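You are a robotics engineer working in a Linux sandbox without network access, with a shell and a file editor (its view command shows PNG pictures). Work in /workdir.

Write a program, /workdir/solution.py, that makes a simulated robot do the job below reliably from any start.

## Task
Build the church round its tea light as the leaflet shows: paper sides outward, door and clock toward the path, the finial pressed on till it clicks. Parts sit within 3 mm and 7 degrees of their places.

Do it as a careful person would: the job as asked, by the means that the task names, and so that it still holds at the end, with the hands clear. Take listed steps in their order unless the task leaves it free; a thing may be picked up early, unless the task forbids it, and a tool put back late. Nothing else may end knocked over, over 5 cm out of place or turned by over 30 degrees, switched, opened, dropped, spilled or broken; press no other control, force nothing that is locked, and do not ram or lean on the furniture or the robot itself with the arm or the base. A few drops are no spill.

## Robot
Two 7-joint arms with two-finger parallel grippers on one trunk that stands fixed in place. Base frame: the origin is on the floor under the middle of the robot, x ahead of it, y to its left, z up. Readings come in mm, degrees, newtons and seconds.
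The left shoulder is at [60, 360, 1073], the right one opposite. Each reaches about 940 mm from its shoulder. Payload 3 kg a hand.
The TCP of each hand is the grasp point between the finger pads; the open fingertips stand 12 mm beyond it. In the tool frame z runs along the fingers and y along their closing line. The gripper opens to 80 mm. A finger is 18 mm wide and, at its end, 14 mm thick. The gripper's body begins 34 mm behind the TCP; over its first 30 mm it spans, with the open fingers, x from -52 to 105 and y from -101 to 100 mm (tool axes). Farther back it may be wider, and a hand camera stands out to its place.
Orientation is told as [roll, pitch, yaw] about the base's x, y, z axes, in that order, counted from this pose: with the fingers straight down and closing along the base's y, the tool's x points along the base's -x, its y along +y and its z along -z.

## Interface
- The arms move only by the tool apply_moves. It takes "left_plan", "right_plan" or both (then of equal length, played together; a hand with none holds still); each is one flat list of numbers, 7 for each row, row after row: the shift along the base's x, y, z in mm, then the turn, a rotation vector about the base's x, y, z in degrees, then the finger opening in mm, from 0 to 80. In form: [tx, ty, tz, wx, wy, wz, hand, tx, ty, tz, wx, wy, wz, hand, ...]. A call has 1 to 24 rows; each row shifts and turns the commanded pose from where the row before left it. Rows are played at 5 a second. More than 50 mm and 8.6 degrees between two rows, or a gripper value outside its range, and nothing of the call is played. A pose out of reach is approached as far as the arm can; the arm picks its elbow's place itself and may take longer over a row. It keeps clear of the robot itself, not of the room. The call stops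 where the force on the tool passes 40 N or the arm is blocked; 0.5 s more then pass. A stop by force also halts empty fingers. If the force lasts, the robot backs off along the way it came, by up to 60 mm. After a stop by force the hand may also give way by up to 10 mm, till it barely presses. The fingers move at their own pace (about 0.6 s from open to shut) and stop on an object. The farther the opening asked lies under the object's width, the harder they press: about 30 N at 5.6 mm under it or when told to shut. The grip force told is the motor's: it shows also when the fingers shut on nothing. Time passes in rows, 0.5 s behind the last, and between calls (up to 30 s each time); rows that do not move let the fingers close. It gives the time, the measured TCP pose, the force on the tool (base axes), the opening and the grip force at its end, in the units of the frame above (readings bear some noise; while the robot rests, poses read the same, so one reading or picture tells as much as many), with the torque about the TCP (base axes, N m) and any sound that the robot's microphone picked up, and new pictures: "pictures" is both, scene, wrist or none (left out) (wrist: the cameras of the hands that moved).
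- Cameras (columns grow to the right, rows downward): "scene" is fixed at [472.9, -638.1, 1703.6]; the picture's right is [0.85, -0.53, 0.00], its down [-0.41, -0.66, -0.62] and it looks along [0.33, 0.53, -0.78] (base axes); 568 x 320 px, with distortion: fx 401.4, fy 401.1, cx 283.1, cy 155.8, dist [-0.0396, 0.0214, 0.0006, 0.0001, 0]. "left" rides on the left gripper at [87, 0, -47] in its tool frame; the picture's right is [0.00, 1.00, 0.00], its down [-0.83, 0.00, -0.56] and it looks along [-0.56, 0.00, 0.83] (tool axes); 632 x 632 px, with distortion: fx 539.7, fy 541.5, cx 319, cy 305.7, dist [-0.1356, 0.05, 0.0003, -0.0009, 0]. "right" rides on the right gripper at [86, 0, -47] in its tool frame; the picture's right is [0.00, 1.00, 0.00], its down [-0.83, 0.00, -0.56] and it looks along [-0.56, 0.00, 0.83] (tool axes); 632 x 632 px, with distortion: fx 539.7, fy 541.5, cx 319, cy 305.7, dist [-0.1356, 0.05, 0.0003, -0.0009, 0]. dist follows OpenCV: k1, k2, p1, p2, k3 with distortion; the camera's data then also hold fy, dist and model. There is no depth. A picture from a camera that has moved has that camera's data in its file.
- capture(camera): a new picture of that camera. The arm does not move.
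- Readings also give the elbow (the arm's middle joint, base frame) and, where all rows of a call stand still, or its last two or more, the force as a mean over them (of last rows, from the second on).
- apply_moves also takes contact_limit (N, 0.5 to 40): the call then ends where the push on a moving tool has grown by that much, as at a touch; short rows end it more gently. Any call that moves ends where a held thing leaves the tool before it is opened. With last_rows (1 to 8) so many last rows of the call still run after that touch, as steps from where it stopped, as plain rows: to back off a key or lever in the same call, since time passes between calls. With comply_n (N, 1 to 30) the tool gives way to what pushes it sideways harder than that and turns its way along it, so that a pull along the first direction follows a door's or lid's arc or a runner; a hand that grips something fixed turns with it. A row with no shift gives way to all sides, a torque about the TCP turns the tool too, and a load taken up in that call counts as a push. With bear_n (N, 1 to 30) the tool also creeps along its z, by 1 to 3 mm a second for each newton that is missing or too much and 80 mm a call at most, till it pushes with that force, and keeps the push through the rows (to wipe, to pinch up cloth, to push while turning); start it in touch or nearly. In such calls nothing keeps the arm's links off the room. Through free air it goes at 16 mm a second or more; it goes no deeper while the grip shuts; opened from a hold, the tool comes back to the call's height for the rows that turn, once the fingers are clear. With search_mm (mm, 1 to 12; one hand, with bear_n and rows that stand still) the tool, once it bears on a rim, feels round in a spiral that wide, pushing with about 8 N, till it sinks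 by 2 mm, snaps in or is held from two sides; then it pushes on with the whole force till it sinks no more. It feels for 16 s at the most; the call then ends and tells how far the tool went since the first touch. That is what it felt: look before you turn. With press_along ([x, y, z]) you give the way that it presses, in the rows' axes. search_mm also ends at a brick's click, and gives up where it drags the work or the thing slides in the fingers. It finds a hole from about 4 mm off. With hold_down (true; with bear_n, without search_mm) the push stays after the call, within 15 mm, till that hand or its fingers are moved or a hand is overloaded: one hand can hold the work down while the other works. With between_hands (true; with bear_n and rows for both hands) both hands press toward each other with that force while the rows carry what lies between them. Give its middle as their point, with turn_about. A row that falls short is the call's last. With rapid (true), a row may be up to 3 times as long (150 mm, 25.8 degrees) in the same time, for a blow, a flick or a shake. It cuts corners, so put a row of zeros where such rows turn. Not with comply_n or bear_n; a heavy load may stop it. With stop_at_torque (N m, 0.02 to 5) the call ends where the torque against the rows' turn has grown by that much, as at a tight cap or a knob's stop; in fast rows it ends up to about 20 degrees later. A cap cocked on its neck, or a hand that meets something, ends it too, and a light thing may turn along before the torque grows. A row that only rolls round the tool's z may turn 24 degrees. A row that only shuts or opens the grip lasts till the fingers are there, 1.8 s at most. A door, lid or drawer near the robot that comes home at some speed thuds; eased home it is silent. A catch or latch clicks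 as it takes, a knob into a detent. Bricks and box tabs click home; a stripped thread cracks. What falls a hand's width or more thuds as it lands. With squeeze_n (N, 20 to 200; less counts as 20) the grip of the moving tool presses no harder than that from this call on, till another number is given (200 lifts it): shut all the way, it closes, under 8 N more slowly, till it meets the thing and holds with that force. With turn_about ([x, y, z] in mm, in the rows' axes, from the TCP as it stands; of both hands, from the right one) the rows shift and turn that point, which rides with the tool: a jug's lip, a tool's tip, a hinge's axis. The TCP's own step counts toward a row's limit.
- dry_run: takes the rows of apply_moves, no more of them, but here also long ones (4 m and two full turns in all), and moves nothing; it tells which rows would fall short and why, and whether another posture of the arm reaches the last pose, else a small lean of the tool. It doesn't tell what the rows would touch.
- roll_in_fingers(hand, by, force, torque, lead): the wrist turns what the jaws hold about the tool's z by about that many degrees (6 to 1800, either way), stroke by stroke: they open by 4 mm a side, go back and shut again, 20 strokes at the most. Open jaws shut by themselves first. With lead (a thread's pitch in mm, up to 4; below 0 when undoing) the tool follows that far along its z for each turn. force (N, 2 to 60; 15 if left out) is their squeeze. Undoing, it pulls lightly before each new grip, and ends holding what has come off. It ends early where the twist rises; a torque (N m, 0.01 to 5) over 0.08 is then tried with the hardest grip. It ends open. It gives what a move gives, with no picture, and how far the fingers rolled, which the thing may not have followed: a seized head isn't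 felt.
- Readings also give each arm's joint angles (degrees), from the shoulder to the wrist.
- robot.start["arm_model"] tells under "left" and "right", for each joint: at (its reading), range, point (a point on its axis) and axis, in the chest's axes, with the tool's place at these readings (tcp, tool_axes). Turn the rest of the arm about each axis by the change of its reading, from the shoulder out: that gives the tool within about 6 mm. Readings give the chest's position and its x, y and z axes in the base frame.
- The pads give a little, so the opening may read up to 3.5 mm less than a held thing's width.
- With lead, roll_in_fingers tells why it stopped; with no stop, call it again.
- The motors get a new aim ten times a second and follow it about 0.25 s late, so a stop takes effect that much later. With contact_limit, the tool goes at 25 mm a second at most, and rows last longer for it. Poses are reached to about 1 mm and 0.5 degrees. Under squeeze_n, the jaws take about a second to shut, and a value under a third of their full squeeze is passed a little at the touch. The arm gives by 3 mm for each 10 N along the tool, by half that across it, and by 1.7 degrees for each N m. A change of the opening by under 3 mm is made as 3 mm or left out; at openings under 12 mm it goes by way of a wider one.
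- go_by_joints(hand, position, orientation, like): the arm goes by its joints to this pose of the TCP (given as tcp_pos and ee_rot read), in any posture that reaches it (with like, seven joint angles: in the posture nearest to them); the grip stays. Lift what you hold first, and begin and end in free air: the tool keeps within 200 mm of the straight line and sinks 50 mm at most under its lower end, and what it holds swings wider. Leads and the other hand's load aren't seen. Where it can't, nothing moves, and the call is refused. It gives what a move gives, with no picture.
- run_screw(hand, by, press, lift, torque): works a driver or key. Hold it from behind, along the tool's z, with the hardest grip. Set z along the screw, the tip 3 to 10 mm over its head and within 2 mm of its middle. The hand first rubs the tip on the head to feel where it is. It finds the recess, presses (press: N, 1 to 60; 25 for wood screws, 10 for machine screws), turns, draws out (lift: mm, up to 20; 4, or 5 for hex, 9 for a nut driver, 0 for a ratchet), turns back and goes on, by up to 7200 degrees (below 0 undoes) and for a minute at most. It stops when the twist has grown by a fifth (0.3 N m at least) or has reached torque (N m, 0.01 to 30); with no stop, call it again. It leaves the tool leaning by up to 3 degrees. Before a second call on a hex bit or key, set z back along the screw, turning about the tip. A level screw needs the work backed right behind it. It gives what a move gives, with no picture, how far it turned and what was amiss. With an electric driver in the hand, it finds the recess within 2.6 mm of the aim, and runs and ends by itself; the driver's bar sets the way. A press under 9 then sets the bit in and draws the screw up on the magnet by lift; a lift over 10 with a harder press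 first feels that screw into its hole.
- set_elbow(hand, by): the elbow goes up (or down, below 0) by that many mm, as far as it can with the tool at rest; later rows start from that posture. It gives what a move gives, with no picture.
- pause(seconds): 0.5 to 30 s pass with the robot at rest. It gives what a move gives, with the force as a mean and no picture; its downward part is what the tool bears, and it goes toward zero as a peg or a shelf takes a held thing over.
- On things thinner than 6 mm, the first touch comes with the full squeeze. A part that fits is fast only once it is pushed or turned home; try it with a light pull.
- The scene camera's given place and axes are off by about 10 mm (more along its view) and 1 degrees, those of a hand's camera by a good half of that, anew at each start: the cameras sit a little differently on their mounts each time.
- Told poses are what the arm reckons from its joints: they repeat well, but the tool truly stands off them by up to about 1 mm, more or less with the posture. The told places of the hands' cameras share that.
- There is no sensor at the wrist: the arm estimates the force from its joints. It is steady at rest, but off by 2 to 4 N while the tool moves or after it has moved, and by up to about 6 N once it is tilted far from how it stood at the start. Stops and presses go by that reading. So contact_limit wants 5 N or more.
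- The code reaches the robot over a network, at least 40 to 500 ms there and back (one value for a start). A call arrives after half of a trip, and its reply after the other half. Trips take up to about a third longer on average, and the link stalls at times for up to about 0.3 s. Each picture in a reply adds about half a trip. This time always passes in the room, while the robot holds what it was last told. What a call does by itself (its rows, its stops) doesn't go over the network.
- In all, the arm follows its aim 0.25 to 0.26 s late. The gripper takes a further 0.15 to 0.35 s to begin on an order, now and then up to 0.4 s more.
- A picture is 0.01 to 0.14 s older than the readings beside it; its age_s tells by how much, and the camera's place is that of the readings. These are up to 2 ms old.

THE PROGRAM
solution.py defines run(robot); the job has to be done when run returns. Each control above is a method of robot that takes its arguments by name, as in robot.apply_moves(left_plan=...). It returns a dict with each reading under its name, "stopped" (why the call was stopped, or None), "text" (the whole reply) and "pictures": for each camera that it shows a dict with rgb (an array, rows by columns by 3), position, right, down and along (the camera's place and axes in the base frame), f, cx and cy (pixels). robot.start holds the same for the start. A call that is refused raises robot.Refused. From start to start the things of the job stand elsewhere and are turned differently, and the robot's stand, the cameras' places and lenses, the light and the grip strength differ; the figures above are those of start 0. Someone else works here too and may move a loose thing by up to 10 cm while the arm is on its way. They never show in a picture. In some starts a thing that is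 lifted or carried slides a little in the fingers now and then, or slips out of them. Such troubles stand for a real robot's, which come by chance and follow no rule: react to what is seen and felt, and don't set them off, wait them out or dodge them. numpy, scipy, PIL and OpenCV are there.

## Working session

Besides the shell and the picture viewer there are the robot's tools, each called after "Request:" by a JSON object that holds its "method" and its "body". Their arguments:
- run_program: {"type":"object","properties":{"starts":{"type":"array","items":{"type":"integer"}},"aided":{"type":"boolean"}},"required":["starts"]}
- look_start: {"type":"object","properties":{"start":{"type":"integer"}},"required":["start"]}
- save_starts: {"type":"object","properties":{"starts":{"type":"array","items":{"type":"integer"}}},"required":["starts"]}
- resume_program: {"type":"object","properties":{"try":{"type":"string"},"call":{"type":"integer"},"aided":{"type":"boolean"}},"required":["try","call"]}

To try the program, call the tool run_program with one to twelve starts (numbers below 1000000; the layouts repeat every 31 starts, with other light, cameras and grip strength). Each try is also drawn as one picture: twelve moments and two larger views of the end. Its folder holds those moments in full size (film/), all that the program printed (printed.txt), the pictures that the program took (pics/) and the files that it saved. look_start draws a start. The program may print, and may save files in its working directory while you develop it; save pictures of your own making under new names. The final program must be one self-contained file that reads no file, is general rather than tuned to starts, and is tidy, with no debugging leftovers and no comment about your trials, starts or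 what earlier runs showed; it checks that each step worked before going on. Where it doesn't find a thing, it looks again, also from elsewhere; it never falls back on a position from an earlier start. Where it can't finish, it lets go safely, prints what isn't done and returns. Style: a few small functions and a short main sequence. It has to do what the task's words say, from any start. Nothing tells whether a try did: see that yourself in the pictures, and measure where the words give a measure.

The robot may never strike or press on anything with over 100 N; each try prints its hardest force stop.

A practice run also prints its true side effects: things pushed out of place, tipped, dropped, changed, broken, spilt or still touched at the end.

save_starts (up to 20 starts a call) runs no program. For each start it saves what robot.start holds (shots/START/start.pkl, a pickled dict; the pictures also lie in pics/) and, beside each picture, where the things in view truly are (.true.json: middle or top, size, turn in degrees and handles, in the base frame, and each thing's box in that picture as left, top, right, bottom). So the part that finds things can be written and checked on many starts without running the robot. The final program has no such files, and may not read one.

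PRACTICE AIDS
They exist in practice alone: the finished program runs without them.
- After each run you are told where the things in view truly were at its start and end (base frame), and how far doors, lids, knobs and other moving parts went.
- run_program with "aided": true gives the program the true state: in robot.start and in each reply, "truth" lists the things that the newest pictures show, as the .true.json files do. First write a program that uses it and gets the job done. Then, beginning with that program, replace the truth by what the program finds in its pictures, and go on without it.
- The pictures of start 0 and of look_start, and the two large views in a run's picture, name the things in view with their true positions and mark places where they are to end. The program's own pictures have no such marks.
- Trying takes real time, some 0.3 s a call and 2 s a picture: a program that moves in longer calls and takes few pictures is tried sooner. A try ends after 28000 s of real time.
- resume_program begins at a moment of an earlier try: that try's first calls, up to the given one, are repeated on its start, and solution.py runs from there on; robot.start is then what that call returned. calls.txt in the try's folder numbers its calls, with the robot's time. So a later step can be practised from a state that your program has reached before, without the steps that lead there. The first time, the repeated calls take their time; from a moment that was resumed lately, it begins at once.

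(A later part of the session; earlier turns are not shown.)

```bash
cd /workdir && ls && wc -l src/* && cat build.py && cat src/p1_geom.py src/p2_kit.py
```

```text
bak
build.py
dev.py
kp.py
lg.sh
mont.py
my
nv.py
old
pics
rp.py
runs
shots
sm.py
solution.py
src
start0
t1.py
t2.py
t3.py
t4.py
t5.py
t6.py
tp.py
x_feel.py
x_ins.py
x_log.py
x_tree.py
  202 src/p1_geom.py
   83 src/p2_kit.py
  213 src/p3_view.py
  116 src/p4_find.py
  179 src/p5_arm.py
  106 src/p6_plan.py
  378 src/p7_bench.py
  276 src/p8_carry.py
   92 src/p9_main.py
 1645 total
import sys,glob
parts=sorted(glob.glob('/workdir/src/p*.py'))
lim=sys.argv[2] if len(sys.argv)>2 else '9'
txt='\n\n'.join(open(f).read().rstrip('\n')+'\n' for f in parts if f.split('/')[-1][1]<=lim)
if len(sys.argv)>1 and sys.argv[1]!='-': txt+='\n\n'+open(sys.argv[1]).read()
open('/workdir/solution.py','w').write(txt)
compile(txt,'solution.py','exec');print(len(txt.split('\n')),'lines')
import collections
import contextlib
import functools

import cv2
import numpy as np
from scipy.ndimage import gaussian_filter1d
from scipy.optimize import least_squares
from scipy.spatial import ConvexHull
from scipy.spatial.transform import Rotation

# ---------------------------------------------------------------- poses (4 x 4, mm)


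def pose(at=(0, 0, 0), roll=0, pitch=0, yaw=0):
    T = np.eye(4)
    T[:3, :3] = Rotation.from_euler("xyz", [roll, pitch, yaw], degrees=True).as_matrix()
    T[:3, 3] = at
    return T


def frame(at, axes):
    """The pose of a point and three axes."""
    T = pose(at)
    T[:3, :3] = Rotation.from_matrix(np.array(axes).T).as_matrix()
    return T


def inv(T):
    return np.linalg.inv(T)


def carry(T, points):
    return np.asarray(points, float) @ T[:3, :3].T + T[:3, 3]


def spread(poses, points):
    return points @ poses[:, :3, :3].transpose(0, 2, 1) + poses[:, None, :3, 3]


def raised(T, height):
    return pose((0, 0, height)) @ T


def twist(step):
    """The pose of a shift (mm) and a rotation vector (degrees)."""
    T = pose(step[:3])
    T[:3, :3] = Rotation.from_rotvec(step[3:], degrees=True).as_matrix()
    return T


def untwist(T):
    return np.r_[T[:3, 3], Rotation.from_matrix(T[:3, :3]).as_rotvec(degrees=True)]


def gap(A, B):
    """Distance and angle between two poses."""
    step = untwist(inv(A) @ B)
    return np.linalg.norm(step[:3]), np.linalg.norm(step[3:])


def heading(T):
    return np.degrees(np.arctan2(T[1, 0], T[0, 0]))


def lean(T):
    return np.degrees(np.arccos(np.clip(T[2, 2], -1, 1)))


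def unit(v):
    return v / np.maximum(np.linalg.norm(v, axis=-1, keepdims=True), 1e-9)


def first(row):
    return row[0]


# ---------------------------------------------------------------- shapes


class Solid:
    """A convex solid: its planes, and its edges with the normals of the faces that meet there."""

    def __init__(self, points, paint=None):
        hull = ConvexHull(np.asarray(points, float))
        self.paint = paint
        self.corners = hull.points[hull.vertices]
        self.triangles = hull.points[hull.simplices]
        self.normals = hull.equations[:, :3]
        self.planes = np.unique(hull.equations.round(5) + 0.0, axis=0)
        self.middle = (self.corners.min(0) + self.corners.max(0)) / 2
        self.radius = np.linalg.norm(self.corners - self.middle, axis=1).max()
        self.edges = [(*hull.points[np.delete(hull.simplices[i], k)], self.normals[i], self.normals[j])
                      for i, row in enumerate(hull.neighbors) for k, j in enumerate(row)
                      if i < j and self.normals[i] @ self.normals[j] < 0.99999]

    def distance(self, points):
        return (points @ self.planes[:, :3].T + self.planes[:, 3]).max(1)

    def hides(self, eye, points):
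        """Which sight lines from the eye to the points pass through the solid, and do not just graze it."""
        rays = points - eye
        near = np.linalg.norm(np.cross(unit(rays), self.middle - eye), axis=1) < self.radius
        start = self.planes[:, :3] @ eye + self.planes[:, 3] + 0.15
        rate = rays[near] @ self.planes[:, :3].T
        cross = -start / np.where(abs(rate) < 1e-9, 1e-9, rate)
        enter = np.where(rate < -1e-9, cross, 0).max(1, initial=0)
        leave = np.where(rate > -1e-9, cross, 1).min(1, initial=1)
        near[near] = enter < leave
        return near


@functools.lru_cache(None)
def skin(solid, step):
    """Points spread over a solid's faces."""
    points = []
    for corners in solid.triangles:
        count = int(np.linalg.norm(corners - np.roll(corners, 1, 0), axis=1).max() / step * 1.5) + 1
        shares = [(i, j, count - i - j) for i in range(count + 1) for j in range(count + 1 - i)]
        points.append(np.array(shares) @ corners / count)
    points = np.vstack([solid.corners] + points)
    return points[np.unique(np.floor(points / step + 0.5), axis=0, return_index=True)[1]]


def skins(solids, step):
    return np.vstack([skin(solid, step) for solid in solids])


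class Shape:
    """Solids and flat outlines, with points spread along all their edges. Marks are solids that repaint the skin."""

    def __init__(self, solids, outlines=(), marks=(), step=2.0):
        self.solids, self.outlines, self.marks, self.step, self.paint = solids, outlines, marks, step, solids[0].paint
        self.corners = np.vstack([s.corners for s in solids])
        self.middle = (self.corners.min(0) + self.corners.max(0)) / 2
        edges = [e for s in solids for e in s.edges]
        edges += [(a, b, n, n) for line, n in outlines for a, b in zip(line, np.roll(line, -1, 0))]
        rows = []
        for a, b, left, right in edges:
            count = max(1, int(np.linalg.norm(b - a) / step))
            rows += [(a + (b - a) * (i + 0.5) / count, unit(b - a), left, right) for i in range(count)]
        self.points, self.along, self.left, self.right = np.array(rows, float).transpose(1, 0, 2)
        bend = (self.left * self.right).sum(1)
        self.sharp = (bend < 0.85) | (bend > 0.99999)

    def dots(self):
        """Points on the skin, by paint."""
        points = skins(self.solids, 1.5 * self.step)
        paints = np.array([s.paint for s in self.solids for _ in skin(s, 1.5 * self.step)], object)
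        for mark in self.marks:
            paints[mark.distance(points) < 0] = mark.paint
        return {paint: points[paints == paint] for paint in dict.fromkeys(paints) if paint}

    def bearing(self, placed):
        """This shape joined with the bare solids of shapes placed in its frame."""
        solids = [Solid(carry(T, solid.corners)) for shape, T in placed for solid in shape.solids]
        return Shape(self.solids + solids, self.outlines, self.marks, self.step) if solids else self

    def hides(self, eye, points):
        return np.any([s.hides(eye, points) for s in self.solids], axis=0)

    def showing(self, eye):
        """Indices of the edge points that an eye, given in the shape's frame, can see."""
        sight = unit(eye - self.points)
        left, right = (self.left * sight).sum(1), (self.right * sight).sum(1)
        index = np.flatnonzero((left * right < 0) | (self.sharp & (np.minimum(left, right) > 0.1)))
        return index[~self.hides(eye, self.points[index])]


def unhidden(eye, points, placed):
    """Which points an eye sees with none of the placed shapes before them."""
    clear = np.ones(len(points), bool)
    for shape, T in placed:
        back = inv(T)
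        clear[clear] = ~shape.hides(carry(back, eye), carry(back, points[clear]))
    return clear


def square(x, y, z, at=(0, 0)):
    return [(at[0] + i * x, at[1] + j * y, z) for i, j in ((-1, -1), (1, -1), (1, 1), (-1, 1))]


def circle(radius, z, at=(0, 0), count=24):
    angles = np.arange(count) * 2 * np.pi / count
    return [(at[0] + radius * np.cos(a), at[1] + radius * np.sin(a), z) for a in angles]


def box(x, y, z, paint=None):
    return Solid([(i, j, k) for i in x for j in y for k in z], paint)


def turned(profile, paint=None):
    return Solid([p for radius, z in profile for p in circle(radius, z)], paint)


def slab(outline, y, paint=None):
    return Solid([(x, j, z) for x, z in outline for j in y], paint)


def dial(radius, z):
    return [(x, z + y) for x, y, _ in circle(radius, 0)]
# ---------------------------------------------------------------- the kit and the hand, in their own frames
# A part's origin is the middle of its underside; its front (paper, clock, path) faces -y.

UP = np.array([0.0, 0.0, 1.0])
DOWN = pose(pitch=180)
SLOTS = (-63, -21, 21, 63)
STUB = -24.7
PAPER = (-4, -2.9)
GABLE = [(-44, 0), (44, 0), (44, 74), (0, 118), (-44, 74)]


def chamfered(x, y, z, cut, paint):
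    x, y = sorted(x), sorted(y)
    top = [(i, j, z[1]) for i in (x[0] + cut, x[1] - cut) for j in (y[0] + cut, y[1] - cut)]
    return Solid([(i, j, k) for i in x for j in y for k in (z[0], z[1] - cut)] + top, paint)


def peg(z, y=0):
    return chamfered((-6, 6), (y - 6, y + 6), (z, z + 8), 1.5, "wood")


def base_shape():
    inner, groove, outer, across = (-9, -3.35), (-3.35, 3.35), (3.35, 9), (-9, 9)
    bars = ((groove, groove), (inner, inner), (outer, (-9, 3.35)), (across, outer))
    posts = [chamfered(i * (48 + np.array(x)), j * (52 + np.array(y)), (20, 82.2), 1.2, "white")
             for i in (-1, 1) for j in (-1, 1) for x, y in bars]
    holes = [circle(19.7, 20, count=40), circle(11.55, 20, (-98, -30)), circle(11.55, 20, (98, -30))]
    return Shape([box((-120, 120), (-75, 75), (0.4, 20), "white")] + posts, [(np.array(h), UP) for h in holes],
                 [Solid([(x, y, z + i) for x, y, z in hole for i in (-1, 1)], "wood") for hole in holes], 4)


def roof_shape():
    halves = [slab([(0, 60), (i * 59.9, 0), (i * 53.7, 0), (0, 53.7)], (-66, 66), "green") for i in (-1, 1)]
    stub = [slab([(0, 59.9), (i * 17, 43), (i * 17, 83), (0, 83)], (STUB - 17, STUB + 17), "white") for i in (-1, 1)]
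    return Shape(halves + stub + [peg(83, STUB)], step=2.5)


def block_shape(height, paint, marks=()):
    return Shape([box((-17, 17), (-17, 17), (0, height), paint), peg(height)], marks=marks, step=1.5)


def wall_shape(outline, marks):
    return Shape([slab(outline, (-3, 3), "wood")], marks=[slab(outline, PAPER, "paper")] + marks)


BASE = base_shape()
ROOF = roof_shape()
HOLDER = Shape([box((-58, 58), (-82.5, 82.5), (0, 18), "wood")], step=3)
WALL = wall_shape([(-48, 0), (48, 0), (48, 66), (-48, 66)], [box((x - 7, x + 7), PAPER, (17, 47), "gold") for x in (-24, 0, 24)])
DOOR_GABLE = wall_shape(GABLE, [box((-13, 13), PAPER, (0, 47), "red")])
BLUE_GABLE = wall_shape(GABLE, [slab(dial(16, 59), PAPER, "blue")])
CLOCK = block_shape(30, "red", [slab(dial(10, 15.5), (-18, -16), "dial")])
BELFRY = block_shape(40, "white")
SPIRE = Shape([Solid(square(17, 17, 0) + square(17, 17, 16.6) + square(5, 5, 55), "green"),
               turned([(2.5, 55), (2.5, 61.5), (1, 63)], "wood")], step=1.5)
FINIAL = Shape([turned([(7, 0), (7, 11)], "gold"),
                turned([(7, 11), (9.5, 14.2), (9.5, 21.7), (2.2, 30)], "gold")], step=1)
TEA_LIGHT = Shape([turned([(19, 0), (19, 18)], "white"), turned([(2.5, 18), (4.5, 24), (0.7, 36)], "gold")], step=1.5)
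TREE = Shape([turned([(12, 16), (17.5, 26), (17, 42), (2, 95)], "bristle"), turned([(10.9, 0), (10.9, 16)], "wood")])
LEAFLET = Shape([Solid([(x, y, z) for x in (-210, 210) for y, z in ((0, 5.5), (150, 265.5), (152, 264), (2, 4))],
                       "white")], step=8)


@functools.lru_cache(None)
def hand_shape(opening, whole=True):
    """The fingers at an opening and, if whole, the gripper's body, its camera and the wrist."""
    solids = []
    for side in (-1, 1):
        def level(half, near, far, z):
            return [(x, side * (opening / 2 + y), z) for x in (-half, half) for y in (near, far)]
        solids += [Solid(level(9, 0, 14, 12) + level(9, 0, 15, -6.5)),
                   Solid(level(10, 6, 16, -6.5) + level(11, 12, 28, -25) + level(11, 12, 28, -34))]
    if whole:
        solids += [Solid(square(20, 101, -34) + square(31, 104, -100) + square(31, 95, -150)),
                   box((-52, -26), (-19, 19), (-84, -44)),
                   slab([(71, -62), (91, -45), (108, -64), (92, -83), (25, -104), (25, -90)], (-18, 18))]
    return Shape(solids, step=5)


def tip_shape(opening):
    """The bright plates that the hand's camera sees on the fingertips."""
    return Shape([box((10.08, 10.1), side * (opening / 2 + np.array([9, 13.8])), (-6.65, 8.85), "white")
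                  for side in (-1, 1)], step=1)
```

```bash
cd /workdir && cat src/p3_view.py src/p4_find.py
```

```text
# ---------------------------------------------------------------- pictures and edge fitting

NUDGES = [twist(0.1 * axis) for axis in np.eye(6)]
PAINTS = {"white": ((-0.04, 0.05), (-0.1, 0.05), (0.9, 9)),
          "paper": ((-0.01, 0.07), (-0.16, -0.02), (0.5, 9)),
          "dial": ((-0.02, 0.22), (-0.28, 0.02), (0.3, 9)),
          "wood": ((0.08, 0.25), (-0.36, -0.17), (0.2, 9)),
          "gold": ((0.08, 0.3), (-1.3, -0.42), (0.1, 9)),
          "red": ((0.45, 1.3), (-0.15, 0.15), (-0.1, 9)),
          "green": ((-0.55, -0.28), (-0.25, -0.08), (0.1, 9)),
          "blue": ((-0.6, -0.1), (0.2, 0.9), (-0.2, 9)),
          "bristle": ((-0.05, 0.07), (-0.1, 0.03), (0.35, 1.25))}


def disc(radius):
    return cv2.getStructuringElement(cv2.MORPH_ELLIPSE, (2 * radius + 1,) * 2)


class View:
    """One picture, from a camera at tool @ mount. Blinds are the placed shapes of the fingers before it."""

    def __init__(self, picture, tool, mount, blinds):
        self.tool, self.mount, self.blinds = tool, mount, blinds
        self.focal = np.array([picture["f"], picture.get("fy", picture["f"])], float)
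        self.centre = np.array([picture["cx"], picture["cy"]], float)
        self.dist = np.array(picture.get("dist", np.zeros(5)), float)
        self.rgb = np.asarray(picture["rgb"], np.uint8)
        self.size = np.array(self.rgb.shape[1::-1])
        self.grains, self.tints = {}, {}

    @property
    def camera(self):
        return self.tool @ self.mount

    def lens(self, points):
        x, y = (points[:, :2] / np.maximum(points[:, 2:], 1)).T.clip(-1.3, 1.3)
        k1, k2, p1, p2, k3 = self.dist
        r = x * x + y * y
        scale = 1 + r * (k1 + r * (k2 + r * k3))
        bent = [x * scale + 2 * p1 * x * y + p2 * (r + 2 * x * x), y * scale + p1 * (r + 2 * y * y) + 2 * p2 * x * y]
        return np.column_stack(bent) * self.focal + self.centre

    def project(self, points):
        return self.lens(carry(inv(self.camera), points))

    def inside(self, pixels, border=3):
        return ((pixels >= border) & (pixels <= self.size - 1 - border)).all(1)

    def rays(self, pixels):
        plain = (np.asarray(pixels, float).reshape(-1, 1, 2) - self.centre) / self.focal
        plain = cv2.undistortPoints(plain, np.eye(3), self.dist)[:, 0]
        return np.column_stack([plain, np.ones(len(plain))]) @ self.camera[:3, :3].T

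    def ground(self, pixels, z):
        """Where the sight lines of pixels meet the level z."""
        eye, rays = self.camera[:3, 3], self.rays(pixels)
        return eye + rays * ((z - eye[2]) / np.minimum(rays[:, 2:], -1e-3))

    def free(self, points, others=()):
        """Which points lie in the picture with neither the hand nor one of the other things before them."""
        return self.inside(self.project(points)) & unhidden(self.camera[:3, 3], points, self.blinds + list(others))

    def edges(self, shape, T, others=()):
        """The visible edge points of a shape: index, pixel and the edge's normal in the picture."""
        index = shape.showing(carry(inv(T), self.camera[:3, 3]))
        index = index[self.free(carry(T, shape.points[index]), others)]
        pixels = self.project(carry(T, shape.points[index]))
        along = self.project(carry(T, shape.points[index] + 0.2 * shape.along[index])) - pixels
        return index, pixels, unit(along)[:, ::-1] * [1, -1]

    def cover(self, placed):
        """The pixels that placed shapes take up."""
        mask = np.zeros(self.rgb.shape[:2], np.uint8)
        for shape, T in placed:
            for solid in shape.solids:
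                corners = carry(inv(self.camera) @ T, solid.corners)
                if corners[:, 2].min() > 1:
                    cv2.fillConvexPoly(mask, cv2.convexHull(np.rint(self.lens(corners)).astype(np.int32)), 1)
        return mask

    def vacant(self, others):
        """The pixels well clear of the hand and the other things."""
        return cv2.dilate(self.cover(self.blinds + list(others)), np.ones((7, 7), np.uint8)) == 0

    def colours(self):
        """Per pixel, the logarithms of redness, blueness and brightness against the dark counter."""
        image = cv2.GaussianBlur(self.rgb.astype(np.float32), (0, 0), 1) + 8
        level = image.mean(2)
        image = np.log(image / np.median(image[level <= np.percentile(level, 40)], axis=0))
        return np.dstack([image[..., 0] - image[..., 1], image[..., 2] - image[..., 1], image.max(2)])

    def tint(self, paint):
        """Per pixel, how well it matches a paint, from 0 to 1."""
        if paint not in self.tints:
            low, high = np.array(PAINTS[paint], np.float32).T
            miss = np.maximum(low - self.colours, self.colours - high).clip(0) / np.float32([0.04, 0.05, 0.2])
            match = np.exp(-np.square(miss).sum(2))
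            if paint == "bristle":
                level = self.colours[..., 2]
                rough = cv2.medianBlur(abs(level - cv2.GaussianBlur(level, (0, 0), 2.5)), 5)
                match *= np.clip(cv2.GaussianBlur(rough, (0, 0), 3) / 0.016 - 0.4, 0, 1)
                match = cv2.morphologyEx(cv2.medianBlur(match, 5), cv2.MORPH_OPEN, disc(6))
            self.tints[paint] = match
        return self.tints[paint]

    def grain(self, blur):
        """Per pixel, the direction of the colour steps near it as a doubled-angle vector of length 0 to 1."""
        if blur not in self.grains:
            image = cv2.GaussianBlur(np.sqrt(self.rgb.astype(np.float32) + 20) * 24, (0, 0), 1.0)
            x, y = (cv2.Sobel(image, -1, *axis, scale=1 / 8) for axis in ((1, 0), (0, 1)))
            tensor = np.dstack([(x * x - y * y).sum(2), (2 * x * y).sum(2), (x * x + y * y).sum(2)])
            tensor = cv2.GaussianBlur(tensor[..., :2] / (tensor[..., 2:] + 20), (0, 0), blur)
            self.grains[blur] = tensor * max(1, blur / 1.5)
        return self.grains[blur]

    def steps(self, pixels, normals, reach):
        """The three strongest colour steps across each edge point: offsets in pixels, and strengths."""
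        offsets = np.arange(-reach - 2.5, reach + 2.6, 0.5)
        image, profile = self.rgb.astype(np.float32), 0
        for side in (-1.2, 0, 1.2):
            middle = pixels + side * normals[:, ::-1] * [1, -1]
            where = (middle[:, None] + offsets[:, None] * normals[:, None]).astype(np.float32)
            profile = profile + cv2.remap(image, where, None, cv2.INTER_LINEAR, borderMode=cv2.BORDER_REPLICATE) / 3
        slope = np.linalg.norm(gaussian_filter1d(profile, 1.3, axis=1, order=1), axis=2) * 2
        before, here, after = slope[:, 3:-5], slope[:, 4:-4], slope[:, 5:-3]
        peaks = np.where((here > before) & (here >= after), here, 0)
        where = offsets[4:-4] + 0.25 * (before - after) / np.minimum(before - 2 * here + after, -1e-6)
        best = np.argsort(-peaks, axis=1)[:, :3]
        return np.take_along_axis(where, best, 1), np.take_along_axis(peaks, best, 1)


def pixel_slopes(view, points, axes):
    """How the pixels of points move per unit of each part of a twist about the given axes, a pose."""
    pixels, local = view.project(points), carry(inv(axes), points)
    return np.array([view.project(carry(axes @ nudge, local)) - pixels for nudge in NUDGES]) / 0.1


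def match_edges(view, shape, T, axes, reach, others):
    """Per visible edge point: how a twist moves it across its edge, its miss in pixels, and a weight."""
    index, pixels, normals = view.edges(shape, T, others)
    if len(index) < 4:
        return np.zeros((0, 6)), np.zeros(0), np.zeros(0)
    offsets, strengths = view.steps(pixels, normals, reach)
    trust = np.clip((strengths - 2.5) / 10, 0, 1) * (strengths / (strengths[:, :1] + 1e-6)) ** 0.5
    weights = trust / (1 + (offsets / (0.4 * reach)) ** 2) ** 2
    best = weights.argmax(1)[:, None]
    slopes = (pixel_slopes(view, carry(T, shape.points[index]), axes) * normals).sum(2).T
    return slopes, np.take_along_axis(offsets, best, 1)[:, 0], np.take_along_axis(weights, best, 1)[:, 0]


def fit(views, shape, T, pivot, slack, others=(), reaches=(6, 4, 3, 2, 2)):
    """Slide a shape's edges onto the pictures. Slack is how far it may stray, per axis of the pivot, a frame
    that rides on the shape. Gives the pose and the share of the visible edge that was found there."""
    stiffness, strayed = 1 / np.square(np.array(slack, float)), np.zeros(6)
    for reach in reaches:
        matches = [match_edges(view, shape, T, T @ pivot, reach, others) for view in views]
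        slopes, misses, weights = (np.concatenate(part) for part in zip(*matches))
        if len(misses) < 8:
            return T, 0.0
        robust = weights
        for _ in range(4):
            weighted = slopes.T * robust
            step = np.linalg.solve(weighted @ slopes + np.diag(stiffness), weighted @ misses - stiffness * strayed)
            robust = weights / (1 + ((misses - slopes @ step) / (0.3 * reach)) ** 2)
        T, strayed = T @ pivot @ twist(step) @ inv(pivot), strayed + step
    return T, float(np.mean((weights > 0.03) & (abs(misses - slopes @ step) < 1.2)))


def grid(spans, step):
    """All twists within the half widths given per axis; step is one number or one per axis."""
    axes = [np.linspace(-half, half, 2 * int(np.ceil(half / size)) + 1)
            for half, size in zip(spans, np.broadcast_to(step, 6))]
    return np.stack(np.meshgrid(*axes), -1).reshape(-1, 6)


def search(views, shape, guesses, pivot, twists, blur=2.0, others=(), keep=3, paint=False):
    """The poses, among the guesses moved by the small twists, that lie best along the pictures' edges
    and, if asked, on the shape's paint."""
    def sample(view, image, points, T):
        shifts = np.tensordot(twists, pixel_slopes(view, points, T @ pivot), 1)
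        where = np.rint(view.project(points) + shifts).astype(int).clip(0, view.size - 1)
        return image[where[..., 1], where[..., 0]]

    found, dots = [], shape.dots[shape.paint]
    dots = dots[::len(dots) // 60 + 1]
    for T in guesses:
        total, count = np.zeros(len(twists)), 0
        for view in views:
            index, _, normals = view.edges(shape, T, others)
            some = np.unique(np.linspace(0, len(index) - 1, min(len(index), 160)).astype(int))
            grain, (x, y) = sample(view, view.grain(blur), carry(T, shape.points[index[some]]), T), normals[some].T
            total += grain[..., 0] @ (x * x - y * y) + grain[..., 1] @ (2 * x * y)
            count += len(some)
            if paint:
                total += len(some) * sample(view, view.tint(shape.paint), carry(T, dots), T).mean(1)
        for _ in range(keep if len(guesses) < 4 else 1):
            best = total.argmax()
            found.append((total[best] / (count + 10), T @ pivot @ twist(twists[best]) @ inv(pivot)))
            total[np.linalg.norm(twists - twists[best], axis=1) < 3] = -1e3
    return [T for _, T in sorted(found, key=first, reverse=True)[:keep]]


def best_fit(views, shape, starts, pivot, slack, others=(), reaches=(6, 4, 3, 2, 2)):
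    return max((fit(views, shape, T, pivot, slack, others, reaches) for T in starts), key=lambda pair: pair[1])


def level_pivot(shape, T):
    """A frame in the middle of a shape that is level when the shape stands at T."""
    pivot = pose(shape.middle)
    if lean(T) > 20:
        pivot[:3, :3] = T[:3, :3].T
    return pivot
# ---------------------------------------------------------------- finding things

CELL = 4.0


def patch(shape, rest):
    """The middle and the half sides of the low part of a shape that lies in a rest."""
    corners = carry(rest, shape.corners)
    corners = corners[corners[:, 2] < 70]
    return (corners.min(0) + corners.max(0)) / 2, np.ptp(corners[:, :2], axis=0).clip(18, None) / 2


def spots(views, shape, rest, centre, radius, others, count):
    """The places near centre, a point on the table, where a patch of the shape's paint and size stands out."""
    middle, half = patch(shape, rest)
    ticks = np.arange(-radius, radius + 1, CELL)
    cells = np.stack(np.meshgrid(ticks, ticks, [min(middle[2], 30)]), -1)[:, :, 0] + centre
    tint, seen = np.zeros((2, len(ticks), len(ticks)))
    for view in views:
        pixels = view.project(cells.reshape(-1, 3)).reshape(*tint.shape, 2).astype(np.float32)
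        pixels[np.linalg.norm(cells - view.camera[:3, 3], axis=2) > 750] = -9
        vacant = view.vacant(others).astype(np.float32)
        tint += cv2.remap(view.tint(shape.paint) * vacant, pixels, None, cv2.INTER_LINEAR)
        seen += cv2.remap(vacant, pixels, None, cv2.INTER_LINEAR)
    tint = cv2.morphologyEx(((tint + 0.1) / (seen + 0.25)).astype(np.float32), cv2.MORPH_CLOSE, np.ones((5, 5)))
    score = 0
    reach = int(np.hypot(*half) / CELL) + 7
    plane = np.stack(np.meshgrid(*[np.arange(-reach, reach + 1) * CELL] * 2), -1)
    for yaw in np.arange(0, 180, 600 / half.max() if half.max() > 30 else 180):
        out = (abs(plane @ pose(yaw=yaw)[:2, :2]) - half).max(2)
        inside, ring = out < -1, (out > 7) & (out < 24)
        score = np.maximum(score, cv2.filter2D(tint, -1, inside / inside.sum() - ring / ring.sum()))
    found = []
    while len(found) < count and score.max() > 0.1:
        found.append(cells[np.unravel_index(score.argmax(), score.shape)] * [1, 1, 0] + centre * UP)
        score[np.linalg.norm((cells - found[-1])[..., :2], axis=2) < 1.3 * half.max() + 12] = 0
    return found


def best_views(views, point, others, count=3):
    """The views that show a point best: near, unhidden and well inside the picture."""
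    def merit(view):
        margin = (view.size / 2 - abs(view.project(point[None])[0] - view.size / 2)).min()
        return min(margin, 90) * (0.2 + view.free(point[None], others)[0]) / np.linalg.norm(view.camera[:3, 3] - point)
    return sorted((view for view in views if merit(view) > 0), key=lambda view: -merit(view))[:count]


def likeness(views, shape, T, others):
    """How well the paints show on a shape standing at T, how much its paint shows round it,
    and the share of it that the best view has in sight."""
    matches, halo, sight = collections.defaultdict(list), [], 0
    for view in views:
        shown = []
        for paint, dots in shape.dots.items():
            dots = carry(T, dots[~shape.hides(carry(inv(T), view.camera[:3, 3]), dots)])
            free = view.free(dots, others)
            x, y = np.rint(view.project(dots[free])).astype(int).T
            matches[paint] += view.tint(paint)[y, x].tolist()
            shown += free.tolist()
        away, sight = cv2.distanceTransform(1 - view.cover([(shape, T)]), cv2.DIST_L2, 3), max(sight, np.mean(shown))
        halo += view.tint(shape.paint)[(away > 4) & (away < 12) & view.vacant(others)].tolist()
    weights = {paint: len(match) ** 0.25 for paint, match in matches.items() if len(match) > 5}
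    inside = sum(weight * np.mean(matches[paint]) for paint, weight in weights.items())
    return inside / (sum(weights.values()) + 0.1), sum(halo) / (len(halo) + 20), sight


def facing(eye, shape, T):
    """Those dots of the last mark on the front of a shape standing at T that face an eye."""
    dots = carry(T, shape.dots[shape.marks[-1].paint])
    return dots[unit(eye - dots) @ T[:3, 1] < -0.22]


def painted(views, shape, T, others):
    """How well its last mark shows on the front of a shape standing at T; below 0 if no picture shows that place."""
    scores, paint = [], shape.marks[-1].paint
    for view in views:
        dots = facing(view.camera[:3, 3], shape, T)
        x, y = np.rint(view.project(dots[view.free(dots, others)])).astype(int).T
        if len(x) > 0.25 * len(shape.dots[paint]):
            scores.append(view.tint(paint)[y, x].mean())
    note("painted", "", scores=scores)
    return np.percentile(scores, 75) if scores else -1


def locate(views, shape, guesses, others, spans, slack=(3, 3, 0.3, 0.01, 0.01, 3)):
    """The best pose within spans (per axis of a level frame) of the guesses, and its merit, from 0 to about 1."""
    pivot, coarse = level_pivot(shape, guesses[0]), max(1, max(spans[:3]) / 8)
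    degree = np.degrees(1.5 * coarse / np.linalg.norm(shape.corners[:, :2] - shape.middle[:2], axis=1).max())
    twists = grid(spans, (coarse, coarse, 2 * coarse, degree, degree, degree))
    found = []
    for T in search(views, shape, guesses, pivot, twists, 1 + coarse, others, 6 if shape is FINIAL else 4, True):
        T, share = fit(views, shape, T, pivot, slack, others)
        paint, halo, sight = likeness(views, shape, T, others)
        found.append(((share + paint - halo) / 2 * min(1, sight / (0.1 if shape is LEAFLET else 0.4)), T))
    return max(found, key=first)


def find(views, shape, rests, turns, centre, radius, others, count, enough=0.72, rise=0):
    """Poses of a shape lying in one of its rests near centre, with their merits, the best first."""
    found = []
    for spot in spots(views, shape, rests[0], centre, radius, others, count):
        if found and max(map(first, found)) > enough:
            break
        near = best_views(views, spot + patch(shape, rests[0])[0] * UP, others)
        for rest in rests if near else ():
            size, whole = np.ptp(shape.corners, axis=0).max(), 360 if lean(rest) > 20 else 360 / turns
            step = 0 if whole < 20 else 30 if size < 70 else 15
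            middle = pose(-patch(shape, rest)[0] * [1, 1, 0]) @ rest
            guesses = [pose(spot, yaw=yaw) @ middle for yaw in np.arange(0, whole, step or 360)]
            span = np.clip(size / 2.5, 10, 24)
            slack = (3, 3, 0.3 + rise / 4, 0.01, 0.01, 3)
            merit, T = locate(near, shape, guesses, others, (span, span, rise, 0, 0, step / 2), slack)
            found.append((merit, T))
            if 0.35 < merit < 0.85:
                found[-1] = max(found[-1], locate(near, shape, [T], others, (7, 7, 0, 0, 0, step / 6), slack), key=first)
    return sorted(found, key=first, reverse=True)
```

```bash
cd /workdir && cat src/p5_arm.py src/p6_plan.py
```

```text
# ---------------------------------------------------------------- arms

BALL = unit(np.array([p for p in np.ndindex(5, 5, 5) if 0 in p or 4 in p]) - 2.0)


class Trouble(Exception):
    """A step did not go as planned."""


class Lost(Trouble):
    """A thing is not where it was thought to be, and has to be looked for."""

    def __init__(self, why, *things):
        super().__init__(why)
        for thing in things:
            thing.lost = True


class Chain:
    """An arm's kinematics, for many postures at once."""

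    def __init__(self, model, chest):
        self.zero = np.array(model["at"], float)
        self.points = carry(chest, model["point"])
        self.axes = unit(np.array(model["axis"], float)) @ chest[:3, :3].T
        self.home = chest @ frame(model["tcp"], model["tool_axes"])
        low, high = np.array(model["range"], float).T
        self.low = np.maximum(low + 5, [-160, -70, -65, 33, -115, -20, -360])
        self.high = np.minimum(high - 5, [160, 85, 65, 165, 115, 170, 360])

    def forward(self, joints):
        """Tool poses, and the points and axes of the joints."""
        turn, shift, points, axes = np.eye(3)[None], np.zeros((len(joints), 3)), [], []
        for angle, point, axis in zip((joints - self.zero).T, self.points, self.axes):
            points.append(turn @ point + shift)
            axes.append(turn @ axis + 0 * shift)
            turn = turn @ Rotation.from_rotvec(np.outer(angle, axis), degrees=True).as_matrix()
            shift = points[-1] - turn @ point
        tools = np.tile(np.eye(4), (len(joints), 1, 1))
        tools[:, :3, :3], tools[:, :3, 3] = turn, shift
        return tools @ self.home, np.stack(points, 1), np.stack(axes, 1)

    def follow(self, targets, joints, rounds=16):
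        """Postures for the targets, reached from the given ones, and which of them got there."""
        joints, reached, busy = np.array(joints, float), np.zeros(len(targets), bool), np.arange(len(targets))
        for _ in range(rounds):
            now, wanted = joints[busy], targets[busy]
            tools, points, axes = self.forward(now)
            turn = Rotation.from_matrix(wanted[:, :3, :3] @ tools[:, :3, :3].transpose(0, 2, 1))
            error = np.hstack([wanted[:, :3, 3] - tools[:, :3, 3], 3 * turn.as_rotvec(degrees=True)])
            reached[busy] = np.linalg.norm(error, axis=1) < 0.5
            slopes = np.concatenate([np.radians(np.cross(axes, tools[:, None, :3, 3] - points)), 3 * axes], 2)
            ease = np.tile([1, 1, 0.15, 1, 0.6, 1, 1], (len(now), 1))
            for _ in range(2):
                eased = slopes * ease[..., None]
                step = (eased @ np.linalg.solve(slopes.transpose(0, 2, 1) @ eased + 0.1 * np.eye(6),
                                                error[..., None]))[..., 0]
                ease[((now >= self.high) & (step > 0)) | ((now <= self.low) & (step < 0))] = 1e-4
            step *= np.minimum(1, 25 / (abs(step).max(1, keepdims=True) + 1e-9))
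            joints[busy] = np.where(reached[busy, None], now, np.clip(now + step, self.low, self.high))
            busy = busy[~reached[busy]]
            if not len(busy):
                break
        return joints, reached

    def strain(self, joints):
        """How awkward postures are: near their limits, stretched or twisted."""
        room = np.minimum(joints - self.low, self.high - joints)
        return (np.clip(1 - room / 20, 0, 1) ** 2).sum(1) * 2 + (joints[:, 2] / 50) ** 2 + (joints[:, 4] / 90) ** 2

    def outline(self, joints):
        """Tool poses, and points on balls that stand for the forearm and the wrist."""
        tools, points, axes = self.forward(joints)
        wrist, down = points[:, 5], tools[:, :3, 2]
        along = axes[:, 4] * np.sign(self.axes[4] @ (self.points[5] - self.points[3]))
        aside = unit(np.cross(points[:, 6] - wrist, down))
        balls = [(wrist - back * along + out * aside, radius) for back, out, radius in
                 ((0, 0, 55), (0, 80, 50), (70, 85, 42), (140, 70, 45), (210, 20, 58), (290, 0, 60), (370, 0, 60))]
        balls += [(tools[:, :3, 3] - back * down, 46) for back in (150, 190, 230)]
        return tools, np.concatenate([centre[:, None] + radius * BALL for centre, radius in balls], 1)

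    def solve(self, targets, barred=None):
        """The easiest posture for each target and its strain, which is infinite where there is none."""
        reach = targets[:, :3, 3] - 200 * targets[:, :3, 2] - self.points[0]
        swing = np.degrees(np.arctan2(reach[:, 1], reach[:, 0])) * np.sign(self.axes[0, 2])
        seeds = np.array([[-0.6 * elbow, 20, elbow, 90, 0, 70, wrist] for elbow in (0, -40, 40)
                          for wrist in (-160, -45, 70)])[:, None] + np.outer(swing, np.eye(7)[0])
        joints, reached = self.follow(np.tile(targets, (len(seeds), 1, 1)), seeds.reshape(-1, 7), 20)
        if barred and reached.any():
            reached[reached] = ~barred(joints[reached])
        strain = np.where(reached, self.strain(joints), np.inf).reshape(len(seeds), -1)
        return joints.reshape(seeds.shape)[strain.argmin(0), np.arange(len(targets))], strain.min(0)


class Arm:
    """One arm with its gripper. Its camera stands at tool @ mount and its load, if any, at tool @ hold.
    Moves count from aim, the commanded pose, which is kept in step with the readings."""

    def __init__(self, robot, name):
        start, picture = robot.start, robot.start["pictures"][name]
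        self.robot, self.name, self.side = robot, name, 1 if name == "left" else -1
        self.chain = Chain(start["arm_model"][name], frame(start["chest position"], start["chest axes"]))
        self.calibrated, self.parked, self.load, self.hold, self.aim, self.clicks = False, False, None, None, None, 0
        self.read(start)
        self.mount = inv(self.tool) @ frame(picture["position"], [picture[k] for k in ("right", "down", "along")])
        self.grip = min(80.0, self.opening)

    def read(self, reply):
        self.reply = reply
        self.tool = pose(reply[f"{self.name}_tcp_pos"], *reply[f"{self.name}_ee_rot"]) @ DOWN
        self.joints = np.array(reply[f"{self.name}_joint angles"], float)
        self.opening = float(reply[f"{self.name}_opening"])
        self.push = float(reply[f"{self.name}_contact_force"][2])
        self.clicks += any(sound in str(reply.get("heard")) for sound in ("snap", "click"))
        if reply["stopped"] or "out of reach" in reply["text"] or self.aim is None:
            self.aim = self.tool.copy()
        elif abs(self.push) < 8:
            self.aim = self.aim @ twist(0.6 * untwist(inv(self.aim) @ self.tool))
        if self.load and (self.opening < 1.5 or "left the tool" in str(reply["stopped"])):
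            thing, self.load = self.load, None
            thing.last = carry(self.tool @ self.hold, thing.shape.middle)
            raise Lost("it slipped out of the fingers", thing)

    def trace(self, poses, **options):
        """Pass through poses, one a row; False if the move was stopped."""
        for done in range(0, len(poses), 24):
            plan = []
            for T in poses[done:done + 24]:
                plan += [*(T - self.aim)[:3, 3].tolist(), *untwist(T @ inv(self.aim))[3:].tolist(), self.grip]
                self.aim = T.copy()
            try:
                self.read(self.robot.apply_moves(**{f"{self.name}_plan": plan}, **options))
            except self.robot.Refused as refusal:
                self.aim = self.tool.copy()
                raise Trouble(f"a move was refused: {refusal}") from refusal
            if self.reply["stopped"]:
                return False
        return True

    def move(self, T, pace, **options):
        """Go straight to a pose at pace mm a row; False if the move was stopped."""
        way, (length, angle) = untwist(inv(self.aim) @ T), gap(self.aim, T)
        count = 1 + int(max(length / pace, angle / min(7, pace / 2)))
        return self.trace([self.aim @ twist(way * (i + 1) / count) for i in range(count)], **options)

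    def go(self, T, pace=15.0, **options):
        if max(gap(self.aim, T)) > 0.1 and not self.move(T, pace, **options):
            raise Trouble(f"the {self.name} hand met something")

    def descend(self, T):
        """Go to a pose through air that should be free, ready to stop at a touch."""
        self.go(T, 5, contact_limit=12)

    def swing(self, joints):
        """Go by the joints into a posture or, if the robot refuses that, by rows along the same way."""
        far = abs(joints - self.joints).max()
        if far < 1:
            return
        tool = self.chain.forward(joints[None])[0][0]
        angles = Rotation.from_matrix((tool @ DOWN)[:3, :3]).as_euler("xyz", degrees=True)
        try:
            reply = self.robot.go_by_joints(hand=self.name, position=tool[:3, 3].tolist(),
                                            orientation=angles.tolist(), like=joints.tolist())
            self.aim = tool
            self.read(reply)
        except self.robot.Refused:
            note("refused", self.name, at=self.joints.round(), to=joints.round())
            self.trace(self.chain.forward(np.linspace(self.joints, joints, int(far / 1.5) + 3)[1:])[0])
        if self.reply["stopped"]:
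            raise Trouble(f"the {self.name} arm met something")

        self.grip = float(np.clip(opening, 0, 80))
        self.trace([self.aim])

    def look(self):
        self.trace([self.aim] * 2, pictures="wrist")
        picture = self.reply["pictures"].get(self.name) or self.robot.capture(camera=self.name)["pictures"][self.name]
        return View(picture, self.tool, self.mount, [(hand_shape(round(self.opening), False), self.tool)])
# ---------------------------------------------------------------- planning


class Room:
    """The heights of what stands on the table, on a 1 mm grid. What is clear of it is clear from above, too."""

    def __init__(self, table, placed):
        solids = [(solid, T) for shape, T in placed for solid in shape.solids]
        corners = np.vstack([carry(T, solid.corners) for solid, T in solids] + [np.zeros(3)])[:, :2]
        self.origin = np.floor(corners.min(0)) - 40
        heights = np.full((np.ceil(corners.max(0)) + 40 - self.origin).astype(int), table, np.float32)
        for solid, T in solids:
            cells = carry(T, solid.corners)[:, :2] - self.origin
            (x0, y0), (x1, y1) = cells.min(0).astype(int), cells.max(0).astype(int) + 2
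            a, b, c, d = (solid.planes @ inv(T)).T
            x, y = np.meshgrid(np.arange(x0, x1) + self.origin[0], np.arange(y0, y1) + self.origin[1], indexing="ij")
            z = (0.3 - a * x[..., None] - b * y[..., None] - d) / np.where(abs(c) < 1e-6, 1e-6, c)
            top, bottom = z[..., c > -1e-6].min(2), z[..., c <= -1e-6].max(2)
            heights[x0:x1, y0:y1] = np.maximum(heights[x0:x1, y0:y1], np.where(top >= bottom, top, table))
        self.table, self.maps = table, {0: heights}

    def hits(self, points, margin):
        """Per row of points, whether one of them comes closer to something than the margin."""
        if margin not in self.maps:
            self.maps[margin] = cv2.dilate(self.maps[0], disc(margin)) + 0.7 * margin
        heights = self.maps[margin]
        cells = np.rint(points[..., :2] - self.origin).astype(int).clip(0, np.array(heights.shape) - 1)
        return (points[..., 2] < heights[cells[..., 0], cells[..., 1]]).any(-1)

    def crowding(self, tools, opening):
        """How tight the hand stands at each tool pose: 0 with room to spare, infinite where it would touch."""
        solids = hand_shape(round(opening)).solids
        fingers, body = spread(tools, skins(solids[:4], 3)), spread(tools, skins(solids[4:], 7))
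        tight = self.hits(fingers, 3) + 1.0 * self.hits(body, 7) + self.hits(body, 15)
        tight += body[..., 2].min(1) < self.table + 24
        return np.where(self.hits(fingers, 1) | self.hits(body, 4), np.inf, 0.7 * tight)

    def blocks(self, arm, joints, margin):
        """In which postures the arm, its hand or its load come closer to something than the margin."""
        tools, links = arm.chain.outline(joints)
        points = skins(hand_shape(round(arm.opening)).solids, 10)
        if arm.load:
            points = np.vstack([points, carry(arm.hold, skins(arm.load.shape.solids, 8))])
        return self.hits(spread(tools, points), margin) | self.hits(links, 15 if margin > 8 else 8)


def rate(arm, room, tools, opening, rise):
    """Per tool pose, the cost of coming down to it from the height rise, and the posture at that height."""
    cost, postures = np.full(len(tools), np.inf), np.zeros((len(tools), 7))
    stretch = np.linalg.norm(tools[:, :3, 3] - 200 * tools[:, :3, 2] - arm.chain.points[0], axis=1)
    index = np.flatnonzero((abs(tools[:, 2, 1]) < 0.15) & (stretch < 830) & (arm.side * tools[:, 1, 3] > -260))
    cost[index] = room.crowding(tools[index], opening)
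    index = np.flatnonzero(cost < np.inf)
    if len(index):
        high, strain = arm.chain.solve(raised(tools[index], rise), lambda q: room.hits(arm.chain.outline(q)[1], 15))
        low, reached = arm.chain.follow(tools[index], high)
        reached &= ~room.hits(arm.chain.outline(low)[1], 15)
        cost[index] += np.where(reached, (strain + arm.chain.strain(low)) / 2, np.inf)
        postures[index] = high
    return cost, postures


def grasp_options(arm, room, thing, T, spare, rise):
    """For each grip on a thing that stands at T: the least cost, the tool pose and the posture above it."""
    tools = T @ thing.turns @ np.array([grip.pose for grip in thing.grips])[:, None]
    cost, postures = rate(arm, room, tools.reshape(-1, 4, 4), thing.grips[0].width + 2 * spare, rise)
    best = cost.reshape(len(tools), -1).argmin(1) + np.arange(len(tools)) * len(thing.turns)
    return cost[best], tools.reshape(-1, 4, 4)[best], postures[best]


def clearing(arm, room, joints):
    """The lowest tool pose and posture straight above a posture in which the arm stands clear."""
    tools = np.array([raised(arm.chain.forward(joints[None])[0][0], height) for height in range(0, 200, 10)])
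    postures, reached = arm.chain.follow(tools, np.tile(joints, (len(tools), 1)))
    clear = reached & ~room.blocks(arm, postures, 12)
    best = clear.argmax() if clear.any() else max(0, reached.sum() - 1)
    return tools[best], postures[best]


def route(arm, room, goal):
    """Postures that lead the arm from where it stands to the goal posture, clear of the room."""
    def line(a, b):
        return np.linspace(a, b, int(abs(b - a).max() / 1.5) + 8)

    def leaves(a, b, margin):
        blocked = room.blocks(arm, line(a, b), margin)
        return not blocked[blocked.argmin():].any()

    def lifts(joints):
        tool = arm.chain.forward(joints[None])[0][0]
        inward = unit((arm.chain.points[0] - tool[:3, 3]) * [1, 1, 0])
        ways = ((0, 0), (50, 0), (110, 0), (20, 70), (70, 70), (180, 30), (160, 150), (280, 100), (330, 250))
        targets = np.array([pose(up * UP + back * inward) @ tool for up, back in ways])
        postures = arm.chain.follow(targets, np.tile(joints, (len(ways), 1)))[0]
        return [(up + back, q) for (up, back), q in zip(ways, postures)
                if up == 0 or (q[3] > min(40, joints[3]) and leaves(joints, q, 3) and leaves(joints, q, 8))]

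    ends = lifts(goal)
    pairs = sorted(((g + h, a, b) for g, a in lifts(arm.joints) for h, b in ends), key=first)
    for margin in (30, 12):
        for _, a, b in pairs:
            way = line(a, b)
            heights = arm.chain.forward(way)[0][:, 2, 3]
            if heights.min() > min(heights[0], heights[-1]) - 40 and not room.blocks(arm, way, margin).any():
                return list(np.linspace(a, b, int(abs(b - a).max() / 60) + 2)) + [goal]
    raise Trouble("no free way for the arm")
```

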